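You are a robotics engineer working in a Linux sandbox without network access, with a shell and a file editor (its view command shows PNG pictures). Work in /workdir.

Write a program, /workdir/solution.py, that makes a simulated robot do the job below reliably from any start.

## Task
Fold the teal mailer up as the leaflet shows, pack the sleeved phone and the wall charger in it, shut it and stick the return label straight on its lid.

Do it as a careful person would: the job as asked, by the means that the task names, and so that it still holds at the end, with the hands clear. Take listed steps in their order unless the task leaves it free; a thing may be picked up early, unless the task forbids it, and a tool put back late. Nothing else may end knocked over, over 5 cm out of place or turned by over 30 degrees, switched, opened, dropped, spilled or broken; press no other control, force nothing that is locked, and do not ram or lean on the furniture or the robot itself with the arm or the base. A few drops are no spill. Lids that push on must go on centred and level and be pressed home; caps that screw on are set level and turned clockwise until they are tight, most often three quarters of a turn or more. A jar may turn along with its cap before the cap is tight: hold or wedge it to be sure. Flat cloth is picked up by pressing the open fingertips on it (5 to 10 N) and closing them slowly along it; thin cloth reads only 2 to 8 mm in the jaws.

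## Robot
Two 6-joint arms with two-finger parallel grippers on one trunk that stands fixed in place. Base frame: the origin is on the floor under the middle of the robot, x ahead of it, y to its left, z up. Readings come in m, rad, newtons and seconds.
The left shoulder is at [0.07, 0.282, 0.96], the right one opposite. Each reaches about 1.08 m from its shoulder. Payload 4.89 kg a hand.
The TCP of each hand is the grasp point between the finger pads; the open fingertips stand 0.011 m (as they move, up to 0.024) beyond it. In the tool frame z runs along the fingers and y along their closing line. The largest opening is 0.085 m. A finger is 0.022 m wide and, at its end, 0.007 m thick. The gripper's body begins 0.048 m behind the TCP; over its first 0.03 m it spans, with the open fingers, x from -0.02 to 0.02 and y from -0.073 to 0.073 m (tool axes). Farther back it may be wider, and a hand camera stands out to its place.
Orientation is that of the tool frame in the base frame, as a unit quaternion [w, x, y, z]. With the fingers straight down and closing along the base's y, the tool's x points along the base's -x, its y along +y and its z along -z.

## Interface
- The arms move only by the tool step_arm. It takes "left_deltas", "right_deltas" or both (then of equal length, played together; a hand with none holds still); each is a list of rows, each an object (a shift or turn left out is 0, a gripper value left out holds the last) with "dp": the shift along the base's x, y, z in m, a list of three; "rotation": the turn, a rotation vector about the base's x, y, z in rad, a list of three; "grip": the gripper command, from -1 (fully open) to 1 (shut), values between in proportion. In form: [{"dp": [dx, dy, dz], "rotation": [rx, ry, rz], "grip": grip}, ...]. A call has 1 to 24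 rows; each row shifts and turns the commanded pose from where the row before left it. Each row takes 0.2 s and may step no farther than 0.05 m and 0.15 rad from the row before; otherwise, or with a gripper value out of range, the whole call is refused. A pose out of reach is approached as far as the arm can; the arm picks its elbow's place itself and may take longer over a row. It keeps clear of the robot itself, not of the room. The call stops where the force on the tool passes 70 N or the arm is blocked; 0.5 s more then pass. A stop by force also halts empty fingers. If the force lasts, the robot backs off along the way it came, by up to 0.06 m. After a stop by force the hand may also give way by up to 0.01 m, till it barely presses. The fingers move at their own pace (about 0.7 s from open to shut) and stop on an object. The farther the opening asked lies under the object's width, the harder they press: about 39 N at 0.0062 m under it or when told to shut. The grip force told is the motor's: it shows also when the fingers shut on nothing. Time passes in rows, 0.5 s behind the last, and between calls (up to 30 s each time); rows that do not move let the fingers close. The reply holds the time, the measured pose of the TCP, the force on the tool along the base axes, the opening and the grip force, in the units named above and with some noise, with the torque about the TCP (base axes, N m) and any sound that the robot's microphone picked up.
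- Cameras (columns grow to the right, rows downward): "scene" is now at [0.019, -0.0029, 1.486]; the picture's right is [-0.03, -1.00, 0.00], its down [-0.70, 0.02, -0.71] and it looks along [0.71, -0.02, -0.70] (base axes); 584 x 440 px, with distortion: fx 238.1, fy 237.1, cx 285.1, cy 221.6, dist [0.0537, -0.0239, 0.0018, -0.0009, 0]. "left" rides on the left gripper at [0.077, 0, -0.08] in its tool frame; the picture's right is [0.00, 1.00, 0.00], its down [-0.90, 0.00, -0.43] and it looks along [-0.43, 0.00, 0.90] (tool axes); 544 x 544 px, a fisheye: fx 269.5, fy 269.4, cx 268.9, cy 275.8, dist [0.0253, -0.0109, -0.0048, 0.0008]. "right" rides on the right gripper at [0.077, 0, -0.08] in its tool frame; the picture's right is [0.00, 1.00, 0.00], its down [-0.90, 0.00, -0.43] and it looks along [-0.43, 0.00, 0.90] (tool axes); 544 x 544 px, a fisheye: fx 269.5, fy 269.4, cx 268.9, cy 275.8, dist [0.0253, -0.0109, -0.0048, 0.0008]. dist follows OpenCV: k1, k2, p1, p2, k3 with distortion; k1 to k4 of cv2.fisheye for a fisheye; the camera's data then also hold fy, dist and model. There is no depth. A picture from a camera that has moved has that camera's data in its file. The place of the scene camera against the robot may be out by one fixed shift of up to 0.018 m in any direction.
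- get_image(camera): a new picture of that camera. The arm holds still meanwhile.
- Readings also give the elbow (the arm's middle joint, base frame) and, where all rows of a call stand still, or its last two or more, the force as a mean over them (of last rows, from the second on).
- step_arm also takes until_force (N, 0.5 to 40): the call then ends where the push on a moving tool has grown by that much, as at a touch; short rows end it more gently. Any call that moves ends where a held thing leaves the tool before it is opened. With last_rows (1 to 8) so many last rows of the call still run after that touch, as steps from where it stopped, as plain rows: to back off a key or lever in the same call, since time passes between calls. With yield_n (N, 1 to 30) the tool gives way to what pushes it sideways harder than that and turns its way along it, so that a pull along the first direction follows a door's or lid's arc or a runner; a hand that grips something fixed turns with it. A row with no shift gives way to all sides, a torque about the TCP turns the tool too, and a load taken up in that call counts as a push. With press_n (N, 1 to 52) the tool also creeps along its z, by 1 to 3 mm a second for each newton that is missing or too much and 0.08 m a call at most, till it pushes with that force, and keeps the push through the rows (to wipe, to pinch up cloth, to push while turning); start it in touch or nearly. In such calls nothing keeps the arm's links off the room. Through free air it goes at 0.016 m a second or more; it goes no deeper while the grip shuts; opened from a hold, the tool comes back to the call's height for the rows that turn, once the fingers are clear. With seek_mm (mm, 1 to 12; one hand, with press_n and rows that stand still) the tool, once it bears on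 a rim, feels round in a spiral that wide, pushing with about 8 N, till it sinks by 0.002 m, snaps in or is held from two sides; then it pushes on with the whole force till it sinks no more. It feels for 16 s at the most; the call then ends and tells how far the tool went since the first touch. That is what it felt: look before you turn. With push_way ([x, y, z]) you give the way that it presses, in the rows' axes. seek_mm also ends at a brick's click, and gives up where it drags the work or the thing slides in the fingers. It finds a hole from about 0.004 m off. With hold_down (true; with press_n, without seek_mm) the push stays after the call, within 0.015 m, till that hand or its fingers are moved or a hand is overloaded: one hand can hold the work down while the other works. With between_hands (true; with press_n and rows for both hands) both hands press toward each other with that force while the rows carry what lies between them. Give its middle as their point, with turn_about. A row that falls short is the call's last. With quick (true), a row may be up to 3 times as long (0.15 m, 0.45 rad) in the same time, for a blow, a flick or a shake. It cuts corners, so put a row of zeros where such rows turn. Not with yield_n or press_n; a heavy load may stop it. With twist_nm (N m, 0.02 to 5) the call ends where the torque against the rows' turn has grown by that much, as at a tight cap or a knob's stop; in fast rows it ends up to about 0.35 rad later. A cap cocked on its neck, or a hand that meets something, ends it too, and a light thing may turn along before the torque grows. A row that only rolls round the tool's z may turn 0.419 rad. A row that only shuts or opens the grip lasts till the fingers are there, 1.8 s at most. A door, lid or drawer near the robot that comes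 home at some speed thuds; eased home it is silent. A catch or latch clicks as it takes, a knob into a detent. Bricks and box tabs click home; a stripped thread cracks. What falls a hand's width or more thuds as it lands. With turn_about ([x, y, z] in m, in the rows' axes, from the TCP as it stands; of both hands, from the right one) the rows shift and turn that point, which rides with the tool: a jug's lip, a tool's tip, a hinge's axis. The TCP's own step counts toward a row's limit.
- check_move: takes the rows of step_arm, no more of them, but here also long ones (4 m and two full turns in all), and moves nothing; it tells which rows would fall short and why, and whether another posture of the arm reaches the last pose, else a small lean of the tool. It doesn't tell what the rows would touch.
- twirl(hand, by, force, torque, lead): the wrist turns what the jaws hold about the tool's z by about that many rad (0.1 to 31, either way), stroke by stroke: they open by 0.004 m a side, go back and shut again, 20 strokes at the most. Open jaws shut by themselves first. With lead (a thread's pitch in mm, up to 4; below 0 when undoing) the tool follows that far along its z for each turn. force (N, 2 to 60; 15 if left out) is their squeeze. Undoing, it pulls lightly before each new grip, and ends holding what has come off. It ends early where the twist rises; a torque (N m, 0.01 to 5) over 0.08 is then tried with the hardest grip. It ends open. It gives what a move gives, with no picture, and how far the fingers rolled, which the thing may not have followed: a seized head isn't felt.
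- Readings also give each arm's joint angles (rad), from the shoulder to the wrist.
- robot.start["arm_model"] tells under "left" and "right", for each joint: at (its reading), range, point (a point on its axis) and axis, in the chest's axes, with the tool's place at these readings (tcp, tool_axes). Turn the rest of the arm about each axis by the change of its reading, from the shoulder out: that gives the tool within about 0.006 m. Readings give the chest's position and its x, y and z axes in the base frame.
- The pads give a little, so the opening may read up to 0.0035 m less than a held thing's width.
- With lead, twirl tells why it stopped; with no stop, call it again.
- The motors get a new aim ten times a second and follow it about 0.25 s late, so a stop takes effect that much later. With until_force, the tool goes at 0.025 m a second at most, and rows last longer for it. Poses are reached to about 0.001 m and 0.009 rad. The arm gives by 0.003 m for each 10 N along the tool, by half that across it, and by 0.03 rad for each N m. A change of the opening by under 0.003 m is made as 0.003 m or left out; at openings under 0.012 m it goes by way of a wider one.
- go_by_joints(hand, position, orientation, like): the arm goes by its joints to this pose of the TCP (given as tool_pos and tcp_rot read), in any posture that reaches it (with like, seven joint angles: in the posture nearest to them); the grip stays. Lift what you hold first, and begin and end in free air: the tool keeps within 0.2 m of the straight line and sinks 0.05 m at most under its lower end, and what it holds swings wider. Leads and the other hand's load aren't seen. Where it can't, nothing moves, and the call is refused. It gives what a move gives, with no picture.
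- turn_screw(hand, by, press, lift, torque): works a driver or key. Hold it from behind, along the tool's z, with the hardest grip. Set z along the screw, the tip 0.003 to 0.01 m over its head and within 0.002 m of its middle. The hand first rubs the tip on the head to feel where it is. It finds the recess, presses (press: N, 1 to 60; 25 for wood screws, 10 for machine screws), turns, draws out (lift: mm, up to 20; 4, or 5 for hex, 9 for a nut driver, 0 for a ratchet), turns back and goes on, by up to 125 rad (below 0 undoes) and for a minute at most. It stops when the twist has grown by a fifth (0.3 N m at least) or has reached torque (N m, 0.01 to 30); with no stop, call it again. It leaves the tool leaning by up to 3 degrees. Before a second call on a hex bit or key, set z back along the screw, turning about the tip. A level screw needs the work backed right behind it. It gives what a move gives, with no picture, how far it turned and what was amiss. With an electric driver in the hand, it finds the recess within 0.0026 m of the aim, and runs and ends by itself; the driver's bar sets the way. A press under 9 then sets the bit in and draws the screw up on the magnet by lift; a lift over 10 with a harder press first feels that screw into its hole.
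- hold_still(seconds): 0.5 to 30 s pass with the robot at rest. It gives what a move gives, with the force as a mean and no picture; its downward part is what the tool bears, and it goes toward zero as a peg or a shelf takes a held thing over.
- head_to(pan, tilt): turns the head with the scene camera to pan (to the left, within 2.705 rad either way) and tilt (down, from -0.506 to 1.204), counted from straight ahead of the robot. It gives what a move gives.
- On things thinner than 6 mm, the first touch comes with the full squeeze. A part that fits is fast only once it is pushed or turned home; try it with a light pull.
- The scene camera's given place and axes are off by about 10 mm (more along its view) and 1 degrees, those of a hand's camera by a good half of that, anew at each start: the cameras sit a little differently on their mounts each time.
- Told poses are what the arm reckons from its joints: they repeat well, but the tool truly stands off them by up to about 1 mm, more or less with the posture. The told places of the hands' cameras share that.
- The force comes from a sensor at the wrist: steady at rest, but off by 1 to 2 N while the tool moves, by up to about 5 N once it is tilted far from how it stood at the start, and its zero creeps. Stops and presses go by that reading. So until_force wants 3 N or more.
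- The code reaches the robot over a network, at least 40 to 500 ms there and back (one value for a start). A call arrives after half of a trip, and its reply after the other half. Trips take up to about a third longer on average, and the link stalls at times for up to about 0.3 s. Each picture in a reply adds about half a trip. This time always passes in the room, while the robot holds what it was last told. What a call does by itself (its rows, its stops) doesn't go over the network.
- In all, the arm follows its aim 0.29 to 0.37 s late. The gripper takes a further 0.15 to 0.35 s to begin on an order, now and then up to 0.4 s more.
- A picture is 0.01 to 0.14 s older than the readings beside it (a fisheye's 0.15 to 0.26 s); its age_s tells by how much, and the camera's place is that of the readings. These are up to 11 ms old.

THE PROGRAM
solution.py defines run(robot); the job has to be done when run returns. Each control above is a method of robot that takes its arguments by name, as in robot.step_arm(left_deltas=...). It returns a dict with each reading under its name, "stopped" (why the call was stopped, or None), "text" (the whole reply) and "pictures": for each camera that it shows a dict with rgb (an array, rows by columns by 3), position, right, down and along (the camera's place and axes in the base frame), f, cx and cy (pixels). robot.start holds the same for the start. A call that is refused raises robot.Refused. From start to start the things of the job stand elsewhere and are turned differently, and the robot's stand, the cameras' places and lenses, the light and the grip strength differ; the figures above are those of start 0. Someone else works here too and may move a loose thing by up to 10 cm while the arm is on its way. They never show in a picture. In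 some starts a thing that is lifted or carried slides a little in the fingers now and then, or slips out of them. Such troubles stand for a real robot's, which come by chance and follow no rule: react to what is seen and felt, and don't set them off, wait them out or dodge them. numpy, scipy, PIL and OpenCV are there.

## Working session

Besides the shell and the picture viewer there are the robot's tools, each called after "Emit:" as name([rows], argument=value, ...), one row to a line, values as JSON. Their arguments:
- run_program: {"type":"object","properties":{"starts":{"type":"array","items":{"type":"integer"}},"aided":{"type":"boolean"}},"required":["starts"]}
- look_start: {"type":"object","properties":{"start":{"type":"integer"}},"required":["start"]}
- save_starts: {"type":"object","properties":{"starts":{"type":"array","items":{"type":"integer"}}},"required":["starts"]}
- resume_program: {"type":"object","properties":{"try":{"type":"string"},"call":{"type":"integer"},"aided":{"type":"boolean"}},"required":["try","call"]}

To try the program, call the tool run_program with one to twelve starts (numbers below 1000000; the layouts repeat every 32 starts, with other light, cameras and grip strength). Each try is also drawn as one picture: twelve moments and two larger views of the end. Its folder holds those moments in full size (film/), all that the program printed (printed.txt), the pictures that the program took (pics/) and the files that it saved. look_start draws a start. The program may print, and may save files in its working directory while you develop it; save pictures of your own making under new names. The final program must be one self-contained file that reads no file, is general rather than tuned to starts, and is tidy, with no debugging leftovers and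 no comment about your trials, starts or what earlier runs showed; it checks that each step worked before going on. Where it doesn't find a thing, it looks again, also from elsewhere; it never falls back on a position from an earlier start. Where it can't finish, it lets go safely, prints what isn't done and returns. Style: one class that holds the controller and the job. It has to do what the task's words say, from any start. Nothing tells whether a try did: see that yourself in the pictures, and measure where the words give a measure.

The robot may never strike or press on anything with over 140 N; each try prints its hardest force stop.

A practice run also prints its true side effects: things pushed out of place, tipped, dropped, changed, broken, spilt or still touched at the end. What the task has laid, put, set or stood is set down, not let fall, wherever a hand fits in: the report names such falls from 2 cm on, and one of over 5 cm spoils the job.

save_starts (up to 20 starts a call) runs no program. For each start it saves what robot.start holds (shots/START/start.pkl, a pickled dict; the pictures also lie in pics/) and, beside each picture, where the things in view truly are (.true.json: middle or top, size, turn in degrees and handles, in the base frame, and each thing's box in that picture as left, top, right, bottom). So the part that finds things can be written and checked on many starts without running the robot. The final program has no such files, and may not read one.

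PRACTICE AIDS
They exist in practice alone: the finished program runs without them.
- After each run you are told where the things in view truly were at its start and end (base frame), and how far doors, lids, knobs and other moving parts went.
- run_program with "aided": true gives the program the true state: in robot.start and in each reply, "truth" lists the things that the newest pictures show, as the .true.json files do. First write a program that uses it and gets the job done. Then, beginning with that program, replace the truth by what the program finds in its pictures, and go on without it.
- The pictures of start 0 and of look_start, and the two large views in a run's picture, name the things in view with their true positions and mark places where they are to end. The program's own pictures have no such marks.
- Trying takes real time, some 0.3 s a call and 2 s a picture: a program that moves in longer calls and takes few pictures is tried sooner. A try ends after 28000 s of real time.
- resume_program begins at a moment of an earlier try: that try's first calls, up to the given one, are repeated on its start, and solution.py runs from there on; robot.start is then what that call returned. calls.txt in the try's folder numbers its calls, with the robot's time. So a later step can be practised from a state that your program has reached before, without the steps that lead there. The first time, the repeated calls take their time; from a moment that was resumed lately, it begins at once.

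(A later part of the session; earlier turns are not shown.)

```bash
cd /workdir; cat src/a_head.py src/b_card.py src/b_vision.py
```

```text
"""Folds the teal mailer, packs the phone and the charger, shuts the lid and labels it.

Lengths are in mm and angles in degrees.  The mailer's frame lies on the table under the
middle of its base: x to the right as seen from its front wall, y toward the lid, z up.
"""
import re
from collections import namedtuple
from contextlib import suppress

import cv2
import numpy as np
from scipy.spatial.transform import Rotation

HANDS = ('left', 'right')
SIDE = {'left': -1, 'right': 1}
OTHER = {'left': 'right', 'right': 'left'}
X, Y, Z = np.eye(3)
TABLE = 740.0
CARD = 3.0
DEPTH = 435.0       # of the free part of the table, in front of the leaflet
LABEL = np.array([20.0, 0.0, 60.0])     # where the leaflet has the label's middle
SHUT = 1.5          # opening at which the two fingers work as one without squeezing

# A waypoint of the fingertips; a field left at None stays as it was.
Way = namedtuple('Way', 'tip rot gap speed wait', defaults=(None, None, None, None, 0.0))


class Failed(Exception):
    """A step did not work."""


def cos(a):
    return np.cos(np.radians(a))


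def sin(a):
    return np.sin(np.radians(a))


def wrap(a):
    return (a + 180.0) % 360.0 - 180.0


def unit(v):
    v = np.asarray(v, float)
    return v / np.linalg.norm(v)


def turn(axis, angle):
    return Rotation.from_rotvec(unit(axis) * np.radians(angle)).as_matrix()


def angle_between(a, b):
    return np.degrees(Rotation.from_matrix(a @ b.T).magnitude())


def tool(along, camera):
    """Tool axes with the fingers pointing `along` and the camera on the side `camera`."""
    z = unit(along)
    x = unit(np.asarray(camera, float) - z * np.dot(camera, z))
    return np.column_stack([x, np.cross(z, x), z])


def span(a, b, step):
    """Values from just after a to b, at most `step` apart."""
    return np.linspace(a, b, int(np.ceil(abs(b - a) / step - 1e-9)) + 1)[1:]


def overhang(gap):
    """How far the fingertips stand beyond the TCP at this opening."""
    return np.sqrt(57.5 ** 2 - (gap / 2 - 5.5) ** 2) - 33.0


def viewing(target, along, camera, distance):
    """The waypoint from which a hand's camera looks along the fingers at a target."""
    rot = tool(along, camera)
    return Way(np.asarray(target, float) + rot @ [-77.0, 0.0, 104.0 - distance], rot, SHUT)


def posture(hand, tcp, rot):
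    """Heading of the arm, the three wrist angles and the stretch (1 = straight) for a pose."""
    side = -SIDE[hand]
    wrist = tcp - 242.0 * rot[:, 2] - [60.0, 420.0 * side, 960.0]
    heading = np.arctan2(wrist[1], wrist[0]) + side * np.arcsin(min(1.0, 134.0 / np.hypot(*wrist[:2])))
    local = turn(Z, -np.degrees(heading)) @ rot @ turn(Y, 180)
    pitch, swing, roll = Rotation.from_matrix(local).as_euler('YXZ', degrees=True)
    ahead = wrist @ [np.cos(heading), np.sin(heading), 0.0] - 100.0 * cos(pitch)
    stretch = np.hypot(ahead, wrist[2] + 100.0 * sin(pitch)) / 817.0
    return np.array([np.degrees(heading), pitch, swing, roll]), stretch


def orientation(angles):
    """The tool axes that go with the angles of `posture`."""
    local = Rotation.from_euler('YXZ', angles[1:], degrees=True).as_matrix()
    return turn(Z, angles[0]) @ local @ turn(Y, 180)


def rectangle(x0, x1, y0, y1):
    return np.array([(x0, y0), (x1, y0), (x1, y1), (x0, y1)], float)


def panels():
    """The panels of the flat blank, parents first: parent, a point and the axis of the crease, outline."""
    out = {'base': (None, None, None, rectangle(-88, 88, -52.5, 52.5)),
           'front': ('base', (0, -52.5), -X, rectangle(-84.7, 84.7, -110, -52.5)),
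           'back': ('base', (0, 52.5), X, rectangle(-84.7, 84.7, 52.5, 111)),
           'lid': ('back', (0, 111), X, rectangle(-77, 77, 111, 212)),
           'flap': ('lid', (0, 212), X, np.array([(-71.8, 212), (71.8, 212), (71.8, 243), (66.5, 255), (53, 262.7),
                                                  (-53, 262.7), (-66.5, 255), (-71.8, 243)]))}
    ear = np.array([(84.7, 55.5), (129, 55.5), (132.6, 59), (132.6, 91.5), (108, 106.5), (84.7, 107.7)])
    wing = np.array([(77, 113), (92, 117), (106, 128), (117, 142), (125, 157), (125, 187.3), (77, 204.5)])
    inner = np.array([(153, -49.4), (208.5, -46.4), (208.5, 46.4), (153, 49.4)])
    for hand, s in SIDE.items():
        for name, parent, outline in (('front ear', 'front', ear * [1, -1]), ('back ear', 'back', ear),
                                      ('outer', 'base', rectangle(88, 146.5, -53.4, 53.4)),
                                      ('top', hand + ' outer', rectangle(146.5, 153, -49.5, 49.5)),
                                      ('inner', hand + ' top', inner), ('wing', 'lid', wing)):
            out[f'{hand} {name}'] = (parent, (s * outline[0, 0], 0), -s * Y, outline * [s, 1.0])
    return out


PANELS = panels()

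# A thing on the table: the middle of its top, the heading of its length, and length, width and height.
Thing = namedtuple('Thing', 'top yaw size')


def flat(yaw):
    return turn(Z, yaw)[:2, :2]


def footprint(thing):
    """Points all round the outline of a thing."""
    corners = rectangle(-0.5, 0.5, -0.5, 0.5) * thing.size[:2] @ flat(thing.yaw).T + thing.top[:2]
    return np.vstack([np.linspace(a, b, 6, endpoint=False) for a, b in zip(corners, np.roll(corners, 1, 0))])


def same_place(one, other):
    return np.linalg.norm(one.top - other.top) < 9 and abs(sin(one.yaw - other.yaw)) < 0.12


def distance_to(outline, points):
    """How far each point lies outside a convex outline; below 0 inside."""
    a, edge = outline, np.roll(outline, -1, 0) - outline
    off = points[:, None] - a
    along = np.clip((off * edge).sum(-1) / (edge * edge).sum(-1), 0, 1)
    distance = np.linalg.norm(off - along[..., None] * edge, axis=-1).min(1)
    side = edge[:, 0] * off[..., 1] - edge[:, 1] * off[..., 0]
    return np.where((side > 0).all(1) | (side < 0).all(1), -distance, distance)


def clearance(pose, points):
    """The room between the flat blank at (x, y, yaw) and the nearest of these points."""
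    points = (points - pose[:2]) @ flat(pose[2])
    return min(distance_to(panel[3], points).min() for panel in PANELS.values())


def distance_to_thing(thing, points):
    """How far the nearest of these points lies from a thing that stands on the table."""
    beside = np.abs((points[:, :2] - thing.top[:2]) @ flat(thing.yaw)) - thing.size[:2] / 2
    out = np.column_stack([beside, points[:, 2] - thing.top[2]])
    return (np.linalg.norm(np.maximum(out, 0), axis=1) + np.minimum(out.max(1), 0)).min()


def hand_points(way):
    """Points on the outside of a hand and its camera."""
    half = way.gap / 2
    outline = [(0, half + 7, 11), (17, half + 14, 12), (34, half + 23, 13), (51, half + 31, 14),
               (70, 48 + half / 2, 14), (88, 61 + half / 4, 14), (40, half, 20), (65, half / 2 + 10, 20)]
    points = [(a * x, b * y, -up) for up, y, x in outline for a in (-1, 0, 1) for b in (-1, 1)]
    points += [(40 * cos(a), 40 * sin(a), -up) for a in range(0, 360, 45) for up in (88, 120, 160)]
    points += [(x, y, -up) for x in (65, 95) for y in (-19, 19) for up in (88, 125)]
    return way.tip + np.array(points) @ way.rot.T


# ---------------------------------------------------------------------- pictures
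# A colour gives a signal whose steepest fall is its edge, and how surely each pixel is of that colour.

def teal(r, g, b):
    return g - r, np.clip((g - r - 4) / (0.12 * (g + r) + 4) - 0.5, 0, 1) * (b < 1.35 * g + 12)


def pink(r, g, b):
    share = np.clip(((r + b) / 2 - g - 3) / (0.5 * np.minimum(0.17 * g, 255 - g) + 2) - 0.4, 0, 1)
    return b - g + 0.5 * (r - g), share * (b > g - 0.1 * r) * (g > 0.4 * r) * (r > 0.85 * b)


def white(r, g, b):
    tint = (np.maximum(r, g) - np.minimum(r, b)) / (r + 20)
    return np.minimum(np.minimum(r, g), b), np.clip((0.28 - tint) / 0.2, 0, 1) * np.clip((b - 80) / 50, 0, 1)


def wood(r, g, b):
    return r - b, np.clip((r - b) / (0.08 * r + 5) - 1.0, 0, 1) * np.clip((r - 90) / 40, 0, 1)


class View:
    """A picture and the camera that took it."""

    def __init__(self, camera, picture, mount):
        self.camera, self.picture, self.layers = camera, picture, {}
        self.rgb = cv2.GaussianBlur(np.asarray(picture['rgb'], np.float32), (0, 0), 0.7)
        self.seat(mount)
        rows, columns = np.indices(self.rgb.shape[:2])
        self.open = ((self.rgb.max(-1) > 70) | (teal(*cv2.split(self.rgb))[1] > 0.3)).astype(np.float32)
        self.open *= np.hypot(columns - picture['cx'], rows - picture['cy']) < 272
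        self.open[:3] = self.open[-3:] = self.open[:, :3] = self.open[:, -3:] = 0

    def seat(self, mount):
        """Corrects the told place of the camera by a small turn and shift in its own axes."""
        told = np.column_stack([self.picture[axis] for axis in ('right', 'down', 'along')])
        self.axes = told @ cv2.Rodrigues(np.radians(mount[:3]))[0]
        self.position = 1000.0 * np.asarray(self.picture['position']) + told @ mount[3:]

    def pixels(self, points):
        x, y, z = np.moveaxis((points - self.position) @ self.axes, -1, 0)
        k, off = self.picture['dist'], np.hypot(x, y) + 1e-9
        if self.picture['model'] == 'fisheye':
            angle = np.minimum(np.arctan2(off, z), 1.5)
            square = angle * angle
            scale = angle * (1 + square * (k[0] + square * (k[1] + square * (k[2] + square * k[3])))) / off
            u, v = x * scale, y * scale
        else:
            x, y = np.array([x, y]) / np.maximum(z, off / 1.7)
            square = x * x + y * y
            scale = 1 + square * (k[0] + square * (k[1] + square * k[4]))
            u = x * scale + 2 * k[2] * x * y + k[3] * (square + 2 * x * x)
            v = y * scale + 2 * k[3] * x * y + k[2] * (square + 2 * y * y)
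        return np.stack([self.picture['f'] * u + self.picture['cx'], self.picture['fy'] * v + self.picture['cy']], -1)

    def layer(self, colour):
        if colour not in self.layers:
            self.layers[colour] = [np.float32(part) for part in colour(*cv2.split(self.rgb))]
        return self.layers[colour]

    def share(self, colour, points):
        """How surely each point shows this colour, and whether it shows at all."""
        at = np.clip(self.pixels(points) + 0.5, 0, np.array(self.open.shape[::-1]) - 1).astype(int)
        return self.layer(colour)[1][at[..., 1], at[..., 0]], self.open[at[..., 1], at[..., 0]]

    def mask(self, outlines):
        mask = np.zeros(self.open.shape, np.uint8)
        for outline in outlines:
            cv2.fillPoly(mask, [np.int32(outline * 16)], 1, shift=4)
        return mask


def sample(image, pixels):
    pixels = np.float32(pixels)
    return cv2.remap(image, pixels[..., 0], pixels[..., 1], cv2.INTER_LINEAR).reshape(pixels.shape[:-1])


def dotted(corners, step):
    """Points all round an outline."""
    out = []
    for a, b in zip(corners, np.roll(corners, -1, 0)):
        count = int(np.ceil(np.linalg.norm(b - a) / step))
        out.append(a + (np.arange(count)[:, None] + 0.5) / count * (b - a))
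    return np.vstack(out)


def edges(view, outlines, colour, reach):
    """Searches across the silhouette of some outlines for the edge of a colour.

    Gives the points of the silhouette that are in sight, their normals and how far out the edge lies, in pixels.
    """
    points, normals = np.vstack(outlines), []
    for outline in outlines:
        along = np.roll(outline, -1, 0) - np.roll(outline, 1, 0)
        across = along[:, ::-1] * [1, -1] * np.sign(cv2.contourArea(np.float32(outline), True))
        normals.append(across / (np.linalg.norm(across, axis=1, keepdims=True) + 1e-9))
    normals, steps = np.vstack(normals), np.arange(-reach - 3, reach + 4.0)
    lines = points[:, None] + steps[:, None] * normals[:, None]
    covered = sample(np.float32(view.mask(outlines)), points[:, None] + [[[2.5], [4], [6]]] * normals[:, None])
    signal, share = (sample(layer, lines) for layer in view.layer(colour))
    fall = signal[:, :-2] - signal[:, 2:]
    score = fall[:, 2:-2] * (share[:, :-6] - share[:, 6:] > 0.25) * (1 - 0.5 * (steps[3:-3] / (reach + 1)) ** 2)
    score *= (fall[:, 2:-2] >= fall[:, 1:-3]) & (fall[:, 2:-2] > fall[:, 3:-1])
    best = score.argmax(1)
    before, peak, after = (np.take_along_axis(fall, best[:, None] + n, 1)[:, 0] for n in (1, 2, 3))
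    offsets = steps[best + 3] + 0.5 * (after - before) / np.maximum(2 * peak - before - after, 1e-6)
    offsets[score.max(1) < 6] = np.nan
    seen = np.flatnonzero((covered.max(1) < 0.01) & (sample(view.open, lines)[:, reach + 1] > 0.5))
    return seen, normals[seen], offsets[seen]


def fit(model, start, spread, colour, reaches):
    """Moves a model till its silhouettes lie on the edges of a colour.

    The model gives pairs of a view and the outlines in it; `spread` is how unsure each starting value is.
    Gives the values and the part of the silhouettes that was found.
    """
    start, spread = np.asarray(start, float), np.asarray(spread, float)
    change = np.zeros(len(start))
    for reach in reaches:
        drawn = model(start + change * spread)
        found = [edges(view, outlines, colour, reach) for view, outlines in drawn]

        def across(drawing):
            return np.concatenate([(np.vstack(outlines)[seen] * normals).sum(1)
                                   for (_, outlines), (seen, normals, _) in zip(drawing, found)])

        offsets, here = np.concatenate([part[2] for part in found]), across(drawn)
        good = np.isfinite(offsets)
        slopes = np.column_stack([across(model(start + (change + nudge) * spread)) - here
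                                  for nudge in 0.01 * np.eye(len(start))])[good] / 0.01
        step, errors = np.zeros(len(start)), offsets[good]
        for width in np.geomspace(reach, max(0.8, reach / 4), 6):
            weighted = slopes.T / (1 + ((errors - slopes @ step) / width) ** 2) ** 2 / 4
            step = np.linalg.solve(weighted @ slopes + np.eye(len(start)), weighted @ errors - change)
        change += step
    return start + change * spread, (np.abs(errors - slopes @ step) < 1.5).sum() / max(len(offsets), 20)


def scan(views, colour, inside, outside, poses):
    """How well a colour fills the points `inside` and shuns those `outside`, at each of some poses (x, y, yaw)."""
    points, scores = np.vstack([inside, outside]), []
    for part in np.array_split(poses, 1 + len(poses) * len(points) // 200000):
        c, s = cos(part[:, 2:]), sin(part[:, 2:])
        placed = np.stack(np.broadcast_arrays(part[:, :1] + c * points[:, 0] - s * points[:, 1],
                                              part[:, 1:2] + s * points[:, 0] + c * points[:, 1], points[:, 2]), -1)
        shares = [view.share(colour, placed)[0] for view in views]
        scores.append(np.mean([share[:, :len(inside)].mean(1) - share[:, len(inside):].sum(1) / max(1, len(outside))
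                               for share in shares], axis=0))
    return np.concatenate(scores)


def grid(*axes):
    return np.stack(np.meshgrid(*axes, indexing='ij'), -1).reshape(-1, len(axes)).astype(float)


def lifted(points, height):
    return np.column_stack([points, np.full(len(points), height)])


OUTLINES = {name: lifted(dotted(panel[3], 9.0), CARD / 2) for name, panel in PANELS.items()}
CREASES = list(PANELS)[1:]
LID = ('lid', 'flap', 'left wing', 'right wing')


def folded(angles):
    """The axes and the origin of each panel in the mailer's frame, with the creases folded by these angles."""
    out = {'base': (np.eye(3), np.zeros(3))}
    for name in CREASES:
        parent, pivot, axis, _ = PANELS[name]
        rot, pivot = cv2.Rodrigues(axis * np.radians(angles.get(name, 0.0)))[0], np.array([*pivot, CARD / 2])
        out[name] = out[parent][0] @ rot, out[parent][0] @ (pivot - rot @ pivot) + out[parent][1]
    return out


def draw_mailer(views, pose, angles):
    """The outlines of the faces that the panels turn toward each camera."""
    axes, origin, drawing = turn(Z, pose[2]), np.array([*pose[:2], TABLE]), []
    panels = [(OUTLINES[name] @ (axes @ rot).T + axes @ shift + origin, axes @ rot[:, 2])
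              for name, (rot, shift) in folded(angles).items()]
    ends = np.cumsum([len(points) for points, _ in panels])[:-1]
    for view in views:
        faces = [points + CARD / 2 * np.clip((view.position - points[0]) @ normal / 20, -1, 1) * normal
                 for points, normal in panels]
        drawing.append((view, np.split(view.pixels(np.vstack(faces)), ends)))
    return drawing


def search_mailer(views, pose, angles, reach, swing):
    """The pose within `reach` and `swing` of a guess at which the mailer best covers what is teal, and how well."""
    inside = np.vstack([(0.7 * OUTLINES[name][::4] + 0.3 * OUTLINES[name].mean(0)) @ rot.T + shift
                        for name, (rot, shift) in folded(angles).items()])
    around = grid(np.arange(-270, 271, 30), np.arange(-180, 331, 30))
    apart = np.linalg.norm(around[:, None] - inside[:, :2], axis=-1).min(1)
    outside = lifted(around[(apart > 30) & (apart < 58)], 0.0)
    for reach, step, swing, notch in ((reach, 25, swing, 15), (24, 6, 12, 3)):
        shifts = np.arange(-reach, reach + 1, step)
        poses = pose + grid(shifts, shifts, np.arange(-swing, swing + 1, notch))
        scores = scan(views, teal, inside + TABLE * Z, outside + TABLE * Z, poses)
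        pose = poses[scores.argmax()]
    return pose, scores.max()


def likeliest_angle(views, pose, angles, crease, guess):
    """The angle of one crease at which the mailer best covers what is teal in the pictures."""
    votes = [view.open * (2 * view.layer(teal)[1] - 1) for view in views]
    tried = guess + np.arange(-108.0, 43.0, 6.0)
    tried = tried[(tried > -50) & (tried < max(guess + 1, 93 if crease == 'lid' else 108))]
    scores = [sum(cv2.sumElems(vote * view.mask(outlines))[0]
                  for vote, (view, outlines) in zip(votes, draw_mailer(views, pose, {**angles, crease: angle})))
              for angle in tried]
    return tried[np.argmax(scores - 8.0 * np.abs(tried - guess))]


def fit_mailer(views, pose, angles, loose=()):
    """The mailer's pose and the angles of its folded creases, of which the `loose` ones are little known."""
    def model(values):
        return draw_mailer(views, values[:3], dict(zip(angles, values[3:])))

    spread = [4, 4, 2] + [7 if name in loose else 2 for name in angles]
    values, found = fit(model, [*pose, *angles.values()], spread, teal, (12, 8, 5, 3, 2))
    return values[:3], dict(zip(angles, values[3:])), found


def table_edge(views, axis, near):
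    """Where the table top begins along x or y, as seen from over the table near a point on it."""
    inward, along = np.eye(3)[axis], np.eye(3)[1 - axis]
    tried, score = np.arange(-450, 100, 0.5), 0.0
    points = near + tried[:, None, None] * inward + np.arange(-200, 201, 20)[:, None] * along
    for view in views:
        signal, share = view.layer(wood)
        outer, before, after, inner = (view.pixels(points + step * inward) for step in (-7, -1.5, 1.5, 7))
        rise = np.clip(sample(signal, after) - sample(signal, before), 0, 60) * sample(share, inner)
        rise *= (1 - sample(share, outer)) * (1 - sample(view.layer(teal)[1], outer))
        score = score + rise.sum(1) * (view.position[axis] > near[axis] + tried + 10)
    return near[axis] + tried[score.argmax()]


# What the cameras go by: a colour, the length, width and height of the part that has it, and whether its sides do.
Look = namedtuple('Look', 'colour size solid')
LOOKS = {'phone': [Look(pink, (102.0, 58.0, 17.0), True)],
         'label': [Look(white, (60.0, 85.0, 52.5), False)],
         'charger': [Look(white, (45.0, 35.0, 22.0), False), Look(white, (45.0, 21.0, 36.0), False)]}


def fit_thing(views, look, pose, floor=TABLE, reaches=(10, 7, 4, 2)):
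    """The pose of a thing near a guess, and how well it fits the pictures."""
    x, y = np.array(look.size[:2]) / 2
    bevel = np.array([(x, y - 2.5), (x - 2.5, y), (2.5 - x, y), (-x, y - 2.5)])
    # Rounded edges put the outline a little below the top; where the sides show, their foot adds to it.
    outlines = [lifted(dotted(np.vstack([bevel, -bevel]), 4.0), floor + look.size[2] - 2.8)]
    outlines += [lifted(dotted(rectangle(15 - x, x - 15, -y, y), 4.0), floor + 2)] * look.solid

    def model(values):
        placed = [outline @ turn(Z, values[2]).T + [*values[:2], 0] for outline in outlines]
        return [(view, [view.pixels(points) for points in placed]) for view in views]

    return fit(model, pose, [10, 10, 15], look.colour, reaches)


def search_thing(views, look, area, avoid=(), floor=TABLE):
    """The likeliest pose of a thing within an area (x0, x1, y0, y1) and off some others, and how well it fits."""
    size, step = np.array(look.size[:2]), min(look.size[:2]) / 4
    box = rectangle(-0.5, 0.5, -0.5, 0.5)
    inside = lifted(dotted(box * (size - 12), size.sum() / 7), floor + look.size[2])
    outside = lifted(dotted(box * (size + 20), size.sum() / 5), floor + look.size[2])
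    spots = grid(np.arange(*area[:2], step), np.arange(*area[2:], step), [0])
    for other in avoid:
        spots = spots[distance_to(footprint(other)[::6], spots[:, :2]) > 8]
    middle = lifted(box * min(size) * 0.6, floor + look.size[2]) if look.colour is white else inside
    spots = spots[np.argsort(-scan(views, look.colour, middle, outside, spots))[:300]]
    poses = (spots[:, None] + grid([0], [0], np.arange(0, 180, 15))).reshape(-1, 3)
    scores, results = scan(views, look.colour, inside, outside, poses), []
    for _ in range(4):
        guess = poses[scores.argmax()]
        pose, found = fit_thing(views, look, guess, floor)
        results.append((pose, found * np.clip(2 * scan(views, look.colour, inside, outside, pose[None])[0], 0, 1)))
        scores[(np.linalg.norm(poses[:, :2] - guess[:2], axis=1) < 25) & (abs(sin(poses[:, 2] - guess[2])) < 0.6)] = -1
    return max(results, key=lambda result: result[1])


def whole_phone(sleeve, views, floor, ground):
    """The pose of the phone, which stands out of its sleeve at the end where the ground's colour does not show."""
    end = lifted(grid([58, 64, 70], [-15, 0, 15]), floor + 12)
    yaw = sleeve[2] + 180 * scan(views, ground, end, end[:0], sleeve + grid([0], [0], [0, 180])).argmin()
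    return np.array([*(sleeve[:2] + flat(yaw) @ [11, 0]), yaw])


def described(name, look, pose, views):
    """The whole thing of which this part was found."""
    size = np.array(look.size)
    if name == 'phone':
        pose, size[:2] = whole_phone(pose, views, TABLE, wood), (126, 59)
    elif name == 'charger':
        size += [38, 1, 0]                      # its pins may be at either end
    else:
        pose[2] += 180 * (sin(pose[2]) > 0)     # the end with the barcode overhangs the block toward the robot
        size[1] += 16                           # and the block stands out behind
    return Thing(np.array([*pose[:2], TABLE + size[2]]), pose[2], size)


def fit_held_label(views, tip, axes):
    """How the label lies in fingers that point along the y of `axes` and down: its shift, its turn and the fit."""
    outline = dotted(rectangle(-30, 30, -42.5, 42.5), 4.0)

    def model(values):
        points = lifted(outline @ flat(values[2]).T + [values[0], 31.5 + values[1]], values[3])
        return [(view, [view.pixels(tip + points @ (axes @ turn(X, -values[4])).T)]) for view in views]

    values, found = fit(model, [0, 0, 0, 0, 35], [6, 6, 6, 0.7, 3], white, (12, 8, 5, 3, 2))
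    return values[:3], found
```

```bash
cd /workdir; cat src/c_motion.py src/c_views.py src/d_align.py
```

```text
class MailerJob:
    """The controller and the job."""

    def __init__(self, robot):
        self.robot = robot
        self.now = robot.start
        self.aim = {hand: self.measured(hand) for hand in HANDS}
        self.mounts = {camera: np.zeros(6) for camera in (*HANDS, 'scene')}
        self.origin, self.axes, self.angles = np.zeros(3), np.eye(3), {}
        self.table_front = self.table_right = None
        self.things = {}            # those that lie on the table
        self.picked = {}            # for those picked up so far: whether they were let go in the tray
        self.holder = None          # the hand that holds the mailer down
        self.carrying = None        # what the left hand carries, and where it took it
        self.clicks = 0

    # ------------------------------------------------------------------ readings

    def measured(self, hand):
        w, x, y, z = self.now[hand + '_tcp_rot']
        rot = Rotation.from_quat([x, y, z, w]).as_matrix()
        gap = float(np.clip(self.gap(hand), 0.0, 85.0))
        return Way(1000.0 * np.asarray(self.now[hand + '_tool_pos']) + overhang(gap) * rot[:, 2], rot, gap)

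    def gap(self, hand):
        return 1000.0 * self.now[hand + '_opening']

    def force(self, hand):
        return np.asarray(self.now[hand + '_contact_force'], float)

    # ------------------------------------------------------------------ the mailer's frame

    def pose(self):
        return np.array([*self.origin[:2], np.degrees(np.arctan2(self.axes[1, 0], self.axes[0, 0]))])

    def set_pose(self, pose):
        self.origin, self.axes = np.array([*pose[:2], TABLE]), turn(Z, pose[2])

    def lid_angle(self):
        """How far the lid stands above level."""
        return 180.0 - self.angles['back'] - self.angles.get('lid', 0.0)

    def world(self, point):
        return self.origin + self.axes @ np.asarray(point, float)

    def local(self, point):
        return (np.asarray(point, float) - self.origin) @ self.axes

    def at(self, point, rot=None, gap=None, speed=None):
        """A waypoint given in the mailer's frame."""
        return Way(self.world(point), None if rot is None else self.axes @ rot, gap, speed)

    # ------------------------------------------------------------------ motion

    def sample(self, hand, path, speed):
        """The aim after each row along a path of waypoints."""
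        last, out = self.aim[hand], []
        for way in path:
            goal = Way(*(old if new is None else new for old, new in zip(last[:3], way[:3])))
            ends = [w.tip - overhang(w.gap) * w.rot[:, 2] for w in (last, goal)]
            swing = Rotation.from_matrix(goal.rot @ last.rot.T).as_rotvec()
            a, b = posture(hand, ends[0], last.rot)[0], posture(hand, ends[1], goal.rot)[0]
            by_joints = np.abs(b - a).max() > 40.0
            rows = int(np.ceil(np.linalg.norm(goal.tip - last.tip) / (0.2 * (way.speed or speed)) - 1e-6))
            rows = max(rows, int(np.ceil(np.linalg.norm(swing) / 0.145)), int(goal.gap != last.gap))
            while rows:
                part = [last]
                for t in np.arange(1, rows + 1) / rows:
                    rot = orientation(a + t * (b - a)) if by_joints else \
                        Rotation.from_rotvec(t * swing).as_matrix() @ last.rot
                    gap = goal.gap if min(goal.gap, last.gap) < 15.0 else last.gap + t * (goal.gap - last.gap)
                    part.append(Way(last.tip + t * (goal.tip - last.tip), rot, gap))
                steps = [self.row(p, q) for p, q in zip(part, part[1:])]
                if all(np.linalg.norm(s['dp']) < 0.0495 and np.linalg.norm(s['rotation']) < 0.149 for s in steps):
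                    out += part[1:]
                    break
                rows += 1
            out += [goal] * int(round(way.wait / 0.2))
            last = goal
        return out

    @staticmethod
    def row(old, new):
        shift = new.tip - overhang(new.gap) * new.rot[:, 2] - old.tip + overhang(old.gap) * old.rot[:, 2]
        row = dict(dp=(shift / 1000.0).tolist(),
                   rotation=Rotation.from_matrix(new.rot @ old.rot.T).as_rotvec().tolist())
        if new.gap != old.gap:
            row['grip'] = float(np.clip(1.0 - new.gap / 42.5, -1.0, 1.0))
        return row

    def note(self, reply):
        self.now = reply
        self.clicks += 'click' in reply['text']

    def move(self, paths, speed=240.0, touch=None):
        """Takes the hands along their paths together; tells whether a touch of `touch` newtons ended it."""
        aims = {hand: self.sample(hand, paths.get(hand, ()), speed) for hand in HANDS}
        count, done = max(map(len, aims.values())), 0
        aims = {hand: (rows + (rows[-1:] or [self.aim[hand]]) * count)[:count] for hand, rows in aims.items()}
        for _ in range(count + 10):
            if done == count:
                break
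            # After a stop or a shortfall, some more rows lead each hand back to its aim.
            leads = {hand: self.sample(hand, [rows[done]], 270.0)[:-1] for hand, rows in aims.items()
                     if paths.get(hand) or self.aim[hand] is not rows[done]}
            extra = max(map(len, leads.values()))
            played = self.play({hand: ([self.aim[hand]] * (extra - len(lead)) + lead + aims[hand][done:])[:24]
                                for hand, lead in leads.items()}, touch)
            stopped = self.now['stopped']
            if stopped and touch and 'as was asked' in stopped:
                return True
            # Card that gives way under the fingers is told as a lost load: that is no reason to end.
            if stopped and (self.carrying or 'left the tool' not in stopped):
                raise Failed(stopped)
            done += max(played - extra - bool(stopped), 'out of reach' in self.now['text'])
        for hand in paths:
            if np.linalg.norm(self.force(hand)) < 3.0 and np.linalg.norm(self.lag(hand)) > 3.5:
                self.say('resync %s %s' % (hand, self.lag(hand)))
                self.take_measured(hand)
        return False

    def play(self, aims, touch):
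        """One call with a row for each aim; gives the row at which it ended."""
        call = {hand + '_deltas': [self.row(p, q) for p, q in zip([self.aim[hand]] + rows, rows)]
                for hand, rows in aims.items()}
        self.note(self.robot.step_arm(**call, **({'until_force': touch} if touch else {})))
        astray = [hand for hand in HANDS if self.now['stopped'] or hand + ' hand out of reach' in self.now['text']]
        row = re.search(r'row (\d+)', self.now['text']) if astray else None
        played = min(int(row[1]) if row else 24, *map(len, aims.values()))
        self.aim.update({hand: rows[played - 1] for hand, rows in aims.items()})
        for hand in astray:
            self.take_measured(hand)
        return played

    def lag(self, hand):
        """How far the TCP stands short of its aim."""
        tip, rot, gap = self.aim[hand][:3]
        return tip - overhang(gap) * rot[:, 2] - 1000.0 * np.asarray(self.now[hand + '_tool_pos'])

    def take_measured(self, hand):
        """After a stop the robot aims at where it stands; the opening asked is sent anew."""
        tip, rot, gap = self.measured(hand)[:3]
        keep = self.aim[hand].gap
        keep = keep if abs(keep - gap) < 8.0 else gap
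        self.aim[hand] = Way(tip + (overhang(keep) - overhang(gap)) * rot[:, 2], rot, keep)

    def go(self, hand, path, speed=240.0, touch=None):
        return self.move({hand: path}, speed, touch)

    def grip(self, hand, gap):
        """Opens or shuts the fingers with the hand at rest, and waits for them."""
        tip, rot, old = self.aim[hand][:3]
        self.note(self.robot.step_arm(**{hand + '_deltas': [dict(grip=float(np.clip(1.0 - gap / 42.5, -1.0, 1.0)))]}))
        self.aim[hand] = Way(tip + (overhang(gap) - overhang(old)) * rot[:, 2], rot, gap)
        if self.now['stopped']:
            for each in HANDS:
                self.take_measured(each)
        return self.gap(hand)

    def rest(self, seconds):
        self.note(self.robot.hold_still(seconds=seconds))

    def retreat(self):
        """Both hands let go of what they touch, and back off along their fingers and upward."""
        with suppress(Failed):
            if self.still_held():
                self.put_back()
        self.holder = self.carrying = None
        for hand in HANDS:
            self.take_measured(hand)
            if self.now[hand + '_finger_force'] > 8 and self.gap(hand) > 3:
                self.grip(hand, min(85.0, self.gap(hand) + 10))
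            tip, rot = self.aim[hand][:2]
            if tip[2] < TABLE + 200:
                back = tip - 50 * rot[:, 2] + 15 * Z
                with suppress(Failed):
                    self.go(hand, [Way(back, speed=80), Way([*back[:2], TABLE + 240], speed=150)])

    # ------------------------------------------------------------------ looking

    def look(self, *cameras):
        """New pictures, taken once the arms have come to rest."""
        self.rest(0.8)
        return [View(camera, self.robot.get_image(camera=camera)['pictures'][camera], self.mounts[camera])
                for camera in cameras]

    def blank_view(self, hand, number):
        """One of four views of the flat blank that differ enough to tell how the camera is mounted."""
        s, middle = SIDE[hand], self.world([0, 50, 0])
        if number == 3:
            away = unit((middle - [60, -420 * s, 0]) * [1, 1, 0])
            return viewing(middle - away * max(90, (middle - [60, -420 * s, 0]) @ away - 880), 0.6 * away - Z, -away, 235)
        target = [min(middle[0], 830.0), max(middle[1], -190.0) if hand == 'left' else middle[1], TABLE]
        along, camera, distance = (([0.45, s * 0.55, -1], -X, 430), ([0.12, s * 0.65, -1], [-0.2, -s, 0], 400),
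                                   ([0.85, s * 0.4, -1], [-0.2, s, 0], 390))[number]
        return viewing(target, along, camera, distance)

    def aside(self, hand):
        """Where a hand waits, looking at the mailer."""
        s = SIDE[hand]
        return self.at(*viewing([0, 25, 75], [-s * 0.66, 0.45, -0.6], [s, -0.7, 0], 320)[:3])

    def sight_blank(self):
        """Finds the blank roughly with the scene camera, turning the head if need be."""
        for pan in (None, -0.5, 0.4):
            if pan is not None:
                self.note(self.robot.head_to(pan=pan, tilt=0.75))
            pose, score = search_mailer(self.look('scene'), np.array([850.0, -100.0, 0.0]), {}, 450, 180)
            if score > 0.5:
                return self.set_pose(pose)
        raise Failed('the blank is not in sight')

    def survey(self):
        """Finds the blank and the table's edges, and from the blank's outline how the hands' cameras sit."""
        def model(values):
            for view in views:
                view.seat(values[3:9] if view.camera == 'left' else values[9:])
            return draw_mailer(views, values[:3], {})

        self.sight_blank()
        views = []
        for numbers in ((0, 1), (2, 3), (3, 2), (1, 0)):
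            self.move({hand: [self.blank_view(hand, number)] for hand, number in zip(HANDS, numbers)})
            views += self.look(*HANDS)
        pose = search_mailer(views, self.pose(), {}, 150, 180)[0]
        values, found = fit(model, [*pose, *np.zeros(12)], [20, 20, 10] + [0.5, 0.5, 0.5, 5, 5, 5] * 2, teal,
                            (20, 14, 8, 5, 3, 2))
        model(values)
        self.set_pose(values[:3])
        self.mounts.update(left=values[3:9], right=values[9:])
        self.table_front, self.table_right = (table_edge(views, axis, self.origin) + 4 for axis in (0, 1))
        self.saw('survey', found, views)
        return found > 0.72

    def find_mailer(self, expected=(), cameras=HANDS):
        """Takes the mailer's pose, and the angles of the creases just folded, from the free hands' cameras."""
        views, results = self.look(*(hand for hand in cameras if hand != self.holder)), []
        known = {**self.angles, **dict(expected)}
        loose = [crease for crease in known if crease in expected or crease in LID and len(views) > 1]
        for reach in (0, 50, 125, 250):
            pose, angles = self.pose(), dict(known)
            if reach:
                pose = search_mailer(views, pose, angles, reach, 15 * (2 + reach // 50))[0]
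            for _ in range(2):
                for crease in known if reach > 50 else loose:
                    angles[crease] = likeliest_angle(views, pose, angles, crease, known[crease])
                pose, angles, found = fit_mailer(views, pose, angles, loose)
                results.append((found - reach / 2500, pose, dict(angles)))
                self.saw('mailer', found, views, pose, {crease: angles[crease] for crease in loose})
                if found > 0.85:
                    break
            found, pose, angles = max(results, key=lambda result: result[0])
            if found > (0.6 if reach else 0.78):
                break
        if found < 0.5:
            raise Failed('the mailer is not where or as it should be')
        # One camera tells less than two, so a small change that it shows is taken by half.
        change = np.array([*(pose - self.pose())[:2], wrap(pose[2] - self.pose()[2])])
        self.set_pose(pose - change / 2 * (len(views) == 1 and np.abs(change).max() < 3))
        self.angles.update({crease: angles[crease] for crease in loose})
        return views

    def spot(self, name, views, near=None):
        """Looks for a thing in these pictures, all over the table or near where it was; tells whether it is there."""
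        area = np.array([self.table_front + 10, self.table_front + DEPTH, self.table_right + 20, self.table_right + 770])
        if near is not None:
            area = np.clip(np.repeat(near[:2], 2) + [-125, 125, -125, 125], area[[0, 0, 2, 2]], area[[1, 1, 3, 3]])
        others = self.others(name)
        pose, found, look = max((search_thing(views, look, area, others) + (look,) for look in LOOKS[name]),
                                key=lambda result: result[1] - 0.1 * (result[2] is not LOOKS[name][0]))
        self.saw(name, found, views, pose)
        sure = found > (0.45 if look.solid else 0.6)
        if sure:
            self.things[name] = described(name, look, pose, views)
        return sure

    def find_things(self, *names, needed=None):
        """The left hand looks for things, from more and more places till it has those needed; gives the rest."""
        target, missing = [min(self.table_front + 220, 880.0), self.table_right + 570, TABLE], names
        for shift, along, camera in ((0, [0.4, -0.15, -1], -X), (0, [0.7, -0.5, -1], [-0.3, 1, 0]),
                                     (-130 * X, [0.1, -0.2, -1], -X), (-220 * Y, [0.45, -0.5, -1], -X)):
            self.go('left', [viewing(np.add(target, shift), along, camera, 390)])
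            views = self.look('left')
            missing = [name for name in missing
                       if not (name in self.things and self.spot(name, views, self.things[name].top) or self.spot(name, views))]
            if not missing or needed and needed not in missing:
                break
        return missing

    def refind(self, name):
        if self.find_things(name):
            raise Failed(f'the {name} is not in sight')

    # ------------------------------------------------------------------ laying the blank ready

    def obstacles(self):
        return np.vstack([footprint(thing) for thing in self.things.values()])

    def work_pose(self):
        """Square to the table, the front wall over its edge, as near the middle as the things allow."""
        points, elbow_room = self.obstacles(), rectangle(-240, -100, 0, 130)
        for y in np.arange(max(-120.0, self.table_right + 170), self.table_right + 165, -5):
            pose = np.array([self.table_front + 16, y, -90])
            if clearance(pose, points) > 35 and distance_to(elbow_room, (points - pose[:2]) @ flat(-90)).min() > 8:
                break
        return pose

    def drag_route(self, goal):
        """Poses from here to the goal, swerving to the right as far as the things require."""
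        start, points, best = self.pose(), self.obstacles(), None
        change = np.array([*(goal - start)[:2], wrap(goal[2] - start[2])])
        t = np.linspace(0, 1, 25)[:, None]
        pivot = np.array([0.0, 50.0])
        ends = [pose[:2] + flat(pose[2]) @ pivot for pose in (start, goal)]
        for swerve in range(0, 160, 15):
            yaws = start[2] + change[2] * np.clip((t[:, 0] - 0.12 * (swerve > 0)) / (1 - 0.2 * (swerve > 0)), 0, 1)
            pivots = ends[0] + t * (ends[1] - ends[0]) - [0, swerve] * np.minimum(1, np.minimum(5 * t, 5 - 5 * t))
            route = np.array([[*(p - flat(yaw) @ pivot), yaw] for p, yaw in zip(pivots, yaws)])
            room = [clearance(pose, points) for pose in route]
            score = min(0.0, *(np.array(room) - np.minimum(20, room[0] + 60 * t[:, 0] - 1)))
            if pivots[:, 1].min() < self.table_right + 90 and best:
                break
            if best is None or score > best[0] + 0.5:
                best = score, route
        return best[1]

    def drag_spots(self, route):
        """Two spots of the blank that stay over the table and in reach, one for each hand."""
        spots = grid(np.arange(-140, 141, 20), np.arange(-90, 200, 20))
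        for corner in rectangle(-14, 14, -14, 14):
            spots = spots[np.min([distance_to(panel[3], spots + corner) for panel in PANELS.values()], axis=0) < 0.1]
        tracks = np.array([spots @ flat(pose[2]).T + pose[:2] for pose in route])
        usable = ((tracks[..., 0] > self.table_front + 22) & (tracks[..., 1] > self.table_right + 22)).all(0)
        reach = {hand: np.linalg.norm(tracks - [60, -420 * s], axis=-1).max(0) for hand, s in SIDE.items()}
        apart = (tracks[:, :, None, 1] - tracks[:, None, :, 1]).min(0)
        score = np.minimum(apart, 190) - np.maximum(reach['left'] - 900, 0)[:, None] - np.maximum(reach['right'] - 900, 0)
        score = score - 0.1 * np.linalg.norm((spots[:, None] + spots) / 2 - [0, 40], axis=-1)
        score[~usable], score[:, ~usable] = -1e3, -1e3
        left, right = np.unravel_index(score.argmax(), score.shape)
        return {'left': spots[left], 'right': spots[right]}, score.max()

    def drag(self, route):
        """Both hands press on the blank and slide it along as much of the route as one hold allows."""
        for count in range(len(route), 3, -2):
            spots, score = self.drag_spots(route[:count])
            if score > 120:
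                break
        route = route[:count]
        down, slide, up = {}, {}, {}
        for hand, s in SIDE.items():
            rot = tool([0.25, s * 0.36, -1], [-1, 0, 0])
            track = [np.array([*(flat(pose[2]) @ spots[hand] + pose[:2]), TABLE + CARD]) for pose in route]
            rise = 11 * abs(rot[2, 0]) + 7.3 * abs(rot[2, 1])
            down[hand] = [Way(track[0] + 100 * Z, rot, SHUT), Way(track[0] + (rise + 8) * Z),
                          Way(track[0] + (rise - 7) * Z, speed=50)]
            every = max(1, int(12 * len(route) / max(1, np.abs(np.diff(route, axis=0)).sum(0) @ [1, 1, 2])))
            slide[hand] = [Way(point + (rise - 7) * Z, speed=1e4) for point in track[:0:-every][::-1]]
            beyond = track[-1] + 3.0 * unit(track[-1] - track[-2] + 1e-6 * X)       # the arm gives by this much
            slide[hand].append(Way(beyond + (rise - 7) * Z))
            up[hand] = [Way(beyond + (rise + 8) * Z, speed=60), Way(beyond + 110 * Z)]
        self.move({hand: path[:1] for hand, path in down.items()})
        self.move({hand: path[1:] for hand, path in down.items()})
        self.say('pressed %s %s' % (spots, route[-1]))
        self.move(slide)
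        self.say('slid')
        self.move(up)
        self.set_pose(route[-1])

    def find_blank(self):
        self.move({hand: [self.blank_view(hand, 0)] for hand in HANDS})
        self.find_mailer()

    def lay_ready(self):
        """Slides the blank to where it is folded."""
        goal = self.work_pose()
        for _ in range(5):
            self.find_blank()
            error = self.pose() - goal
            if abs(error[0]) < 4 and abs(error[1]) < 12 and abs(wrap(error[2])) < 2:
                return True
            self.drag(self.drag_route(goal))
        return False
```

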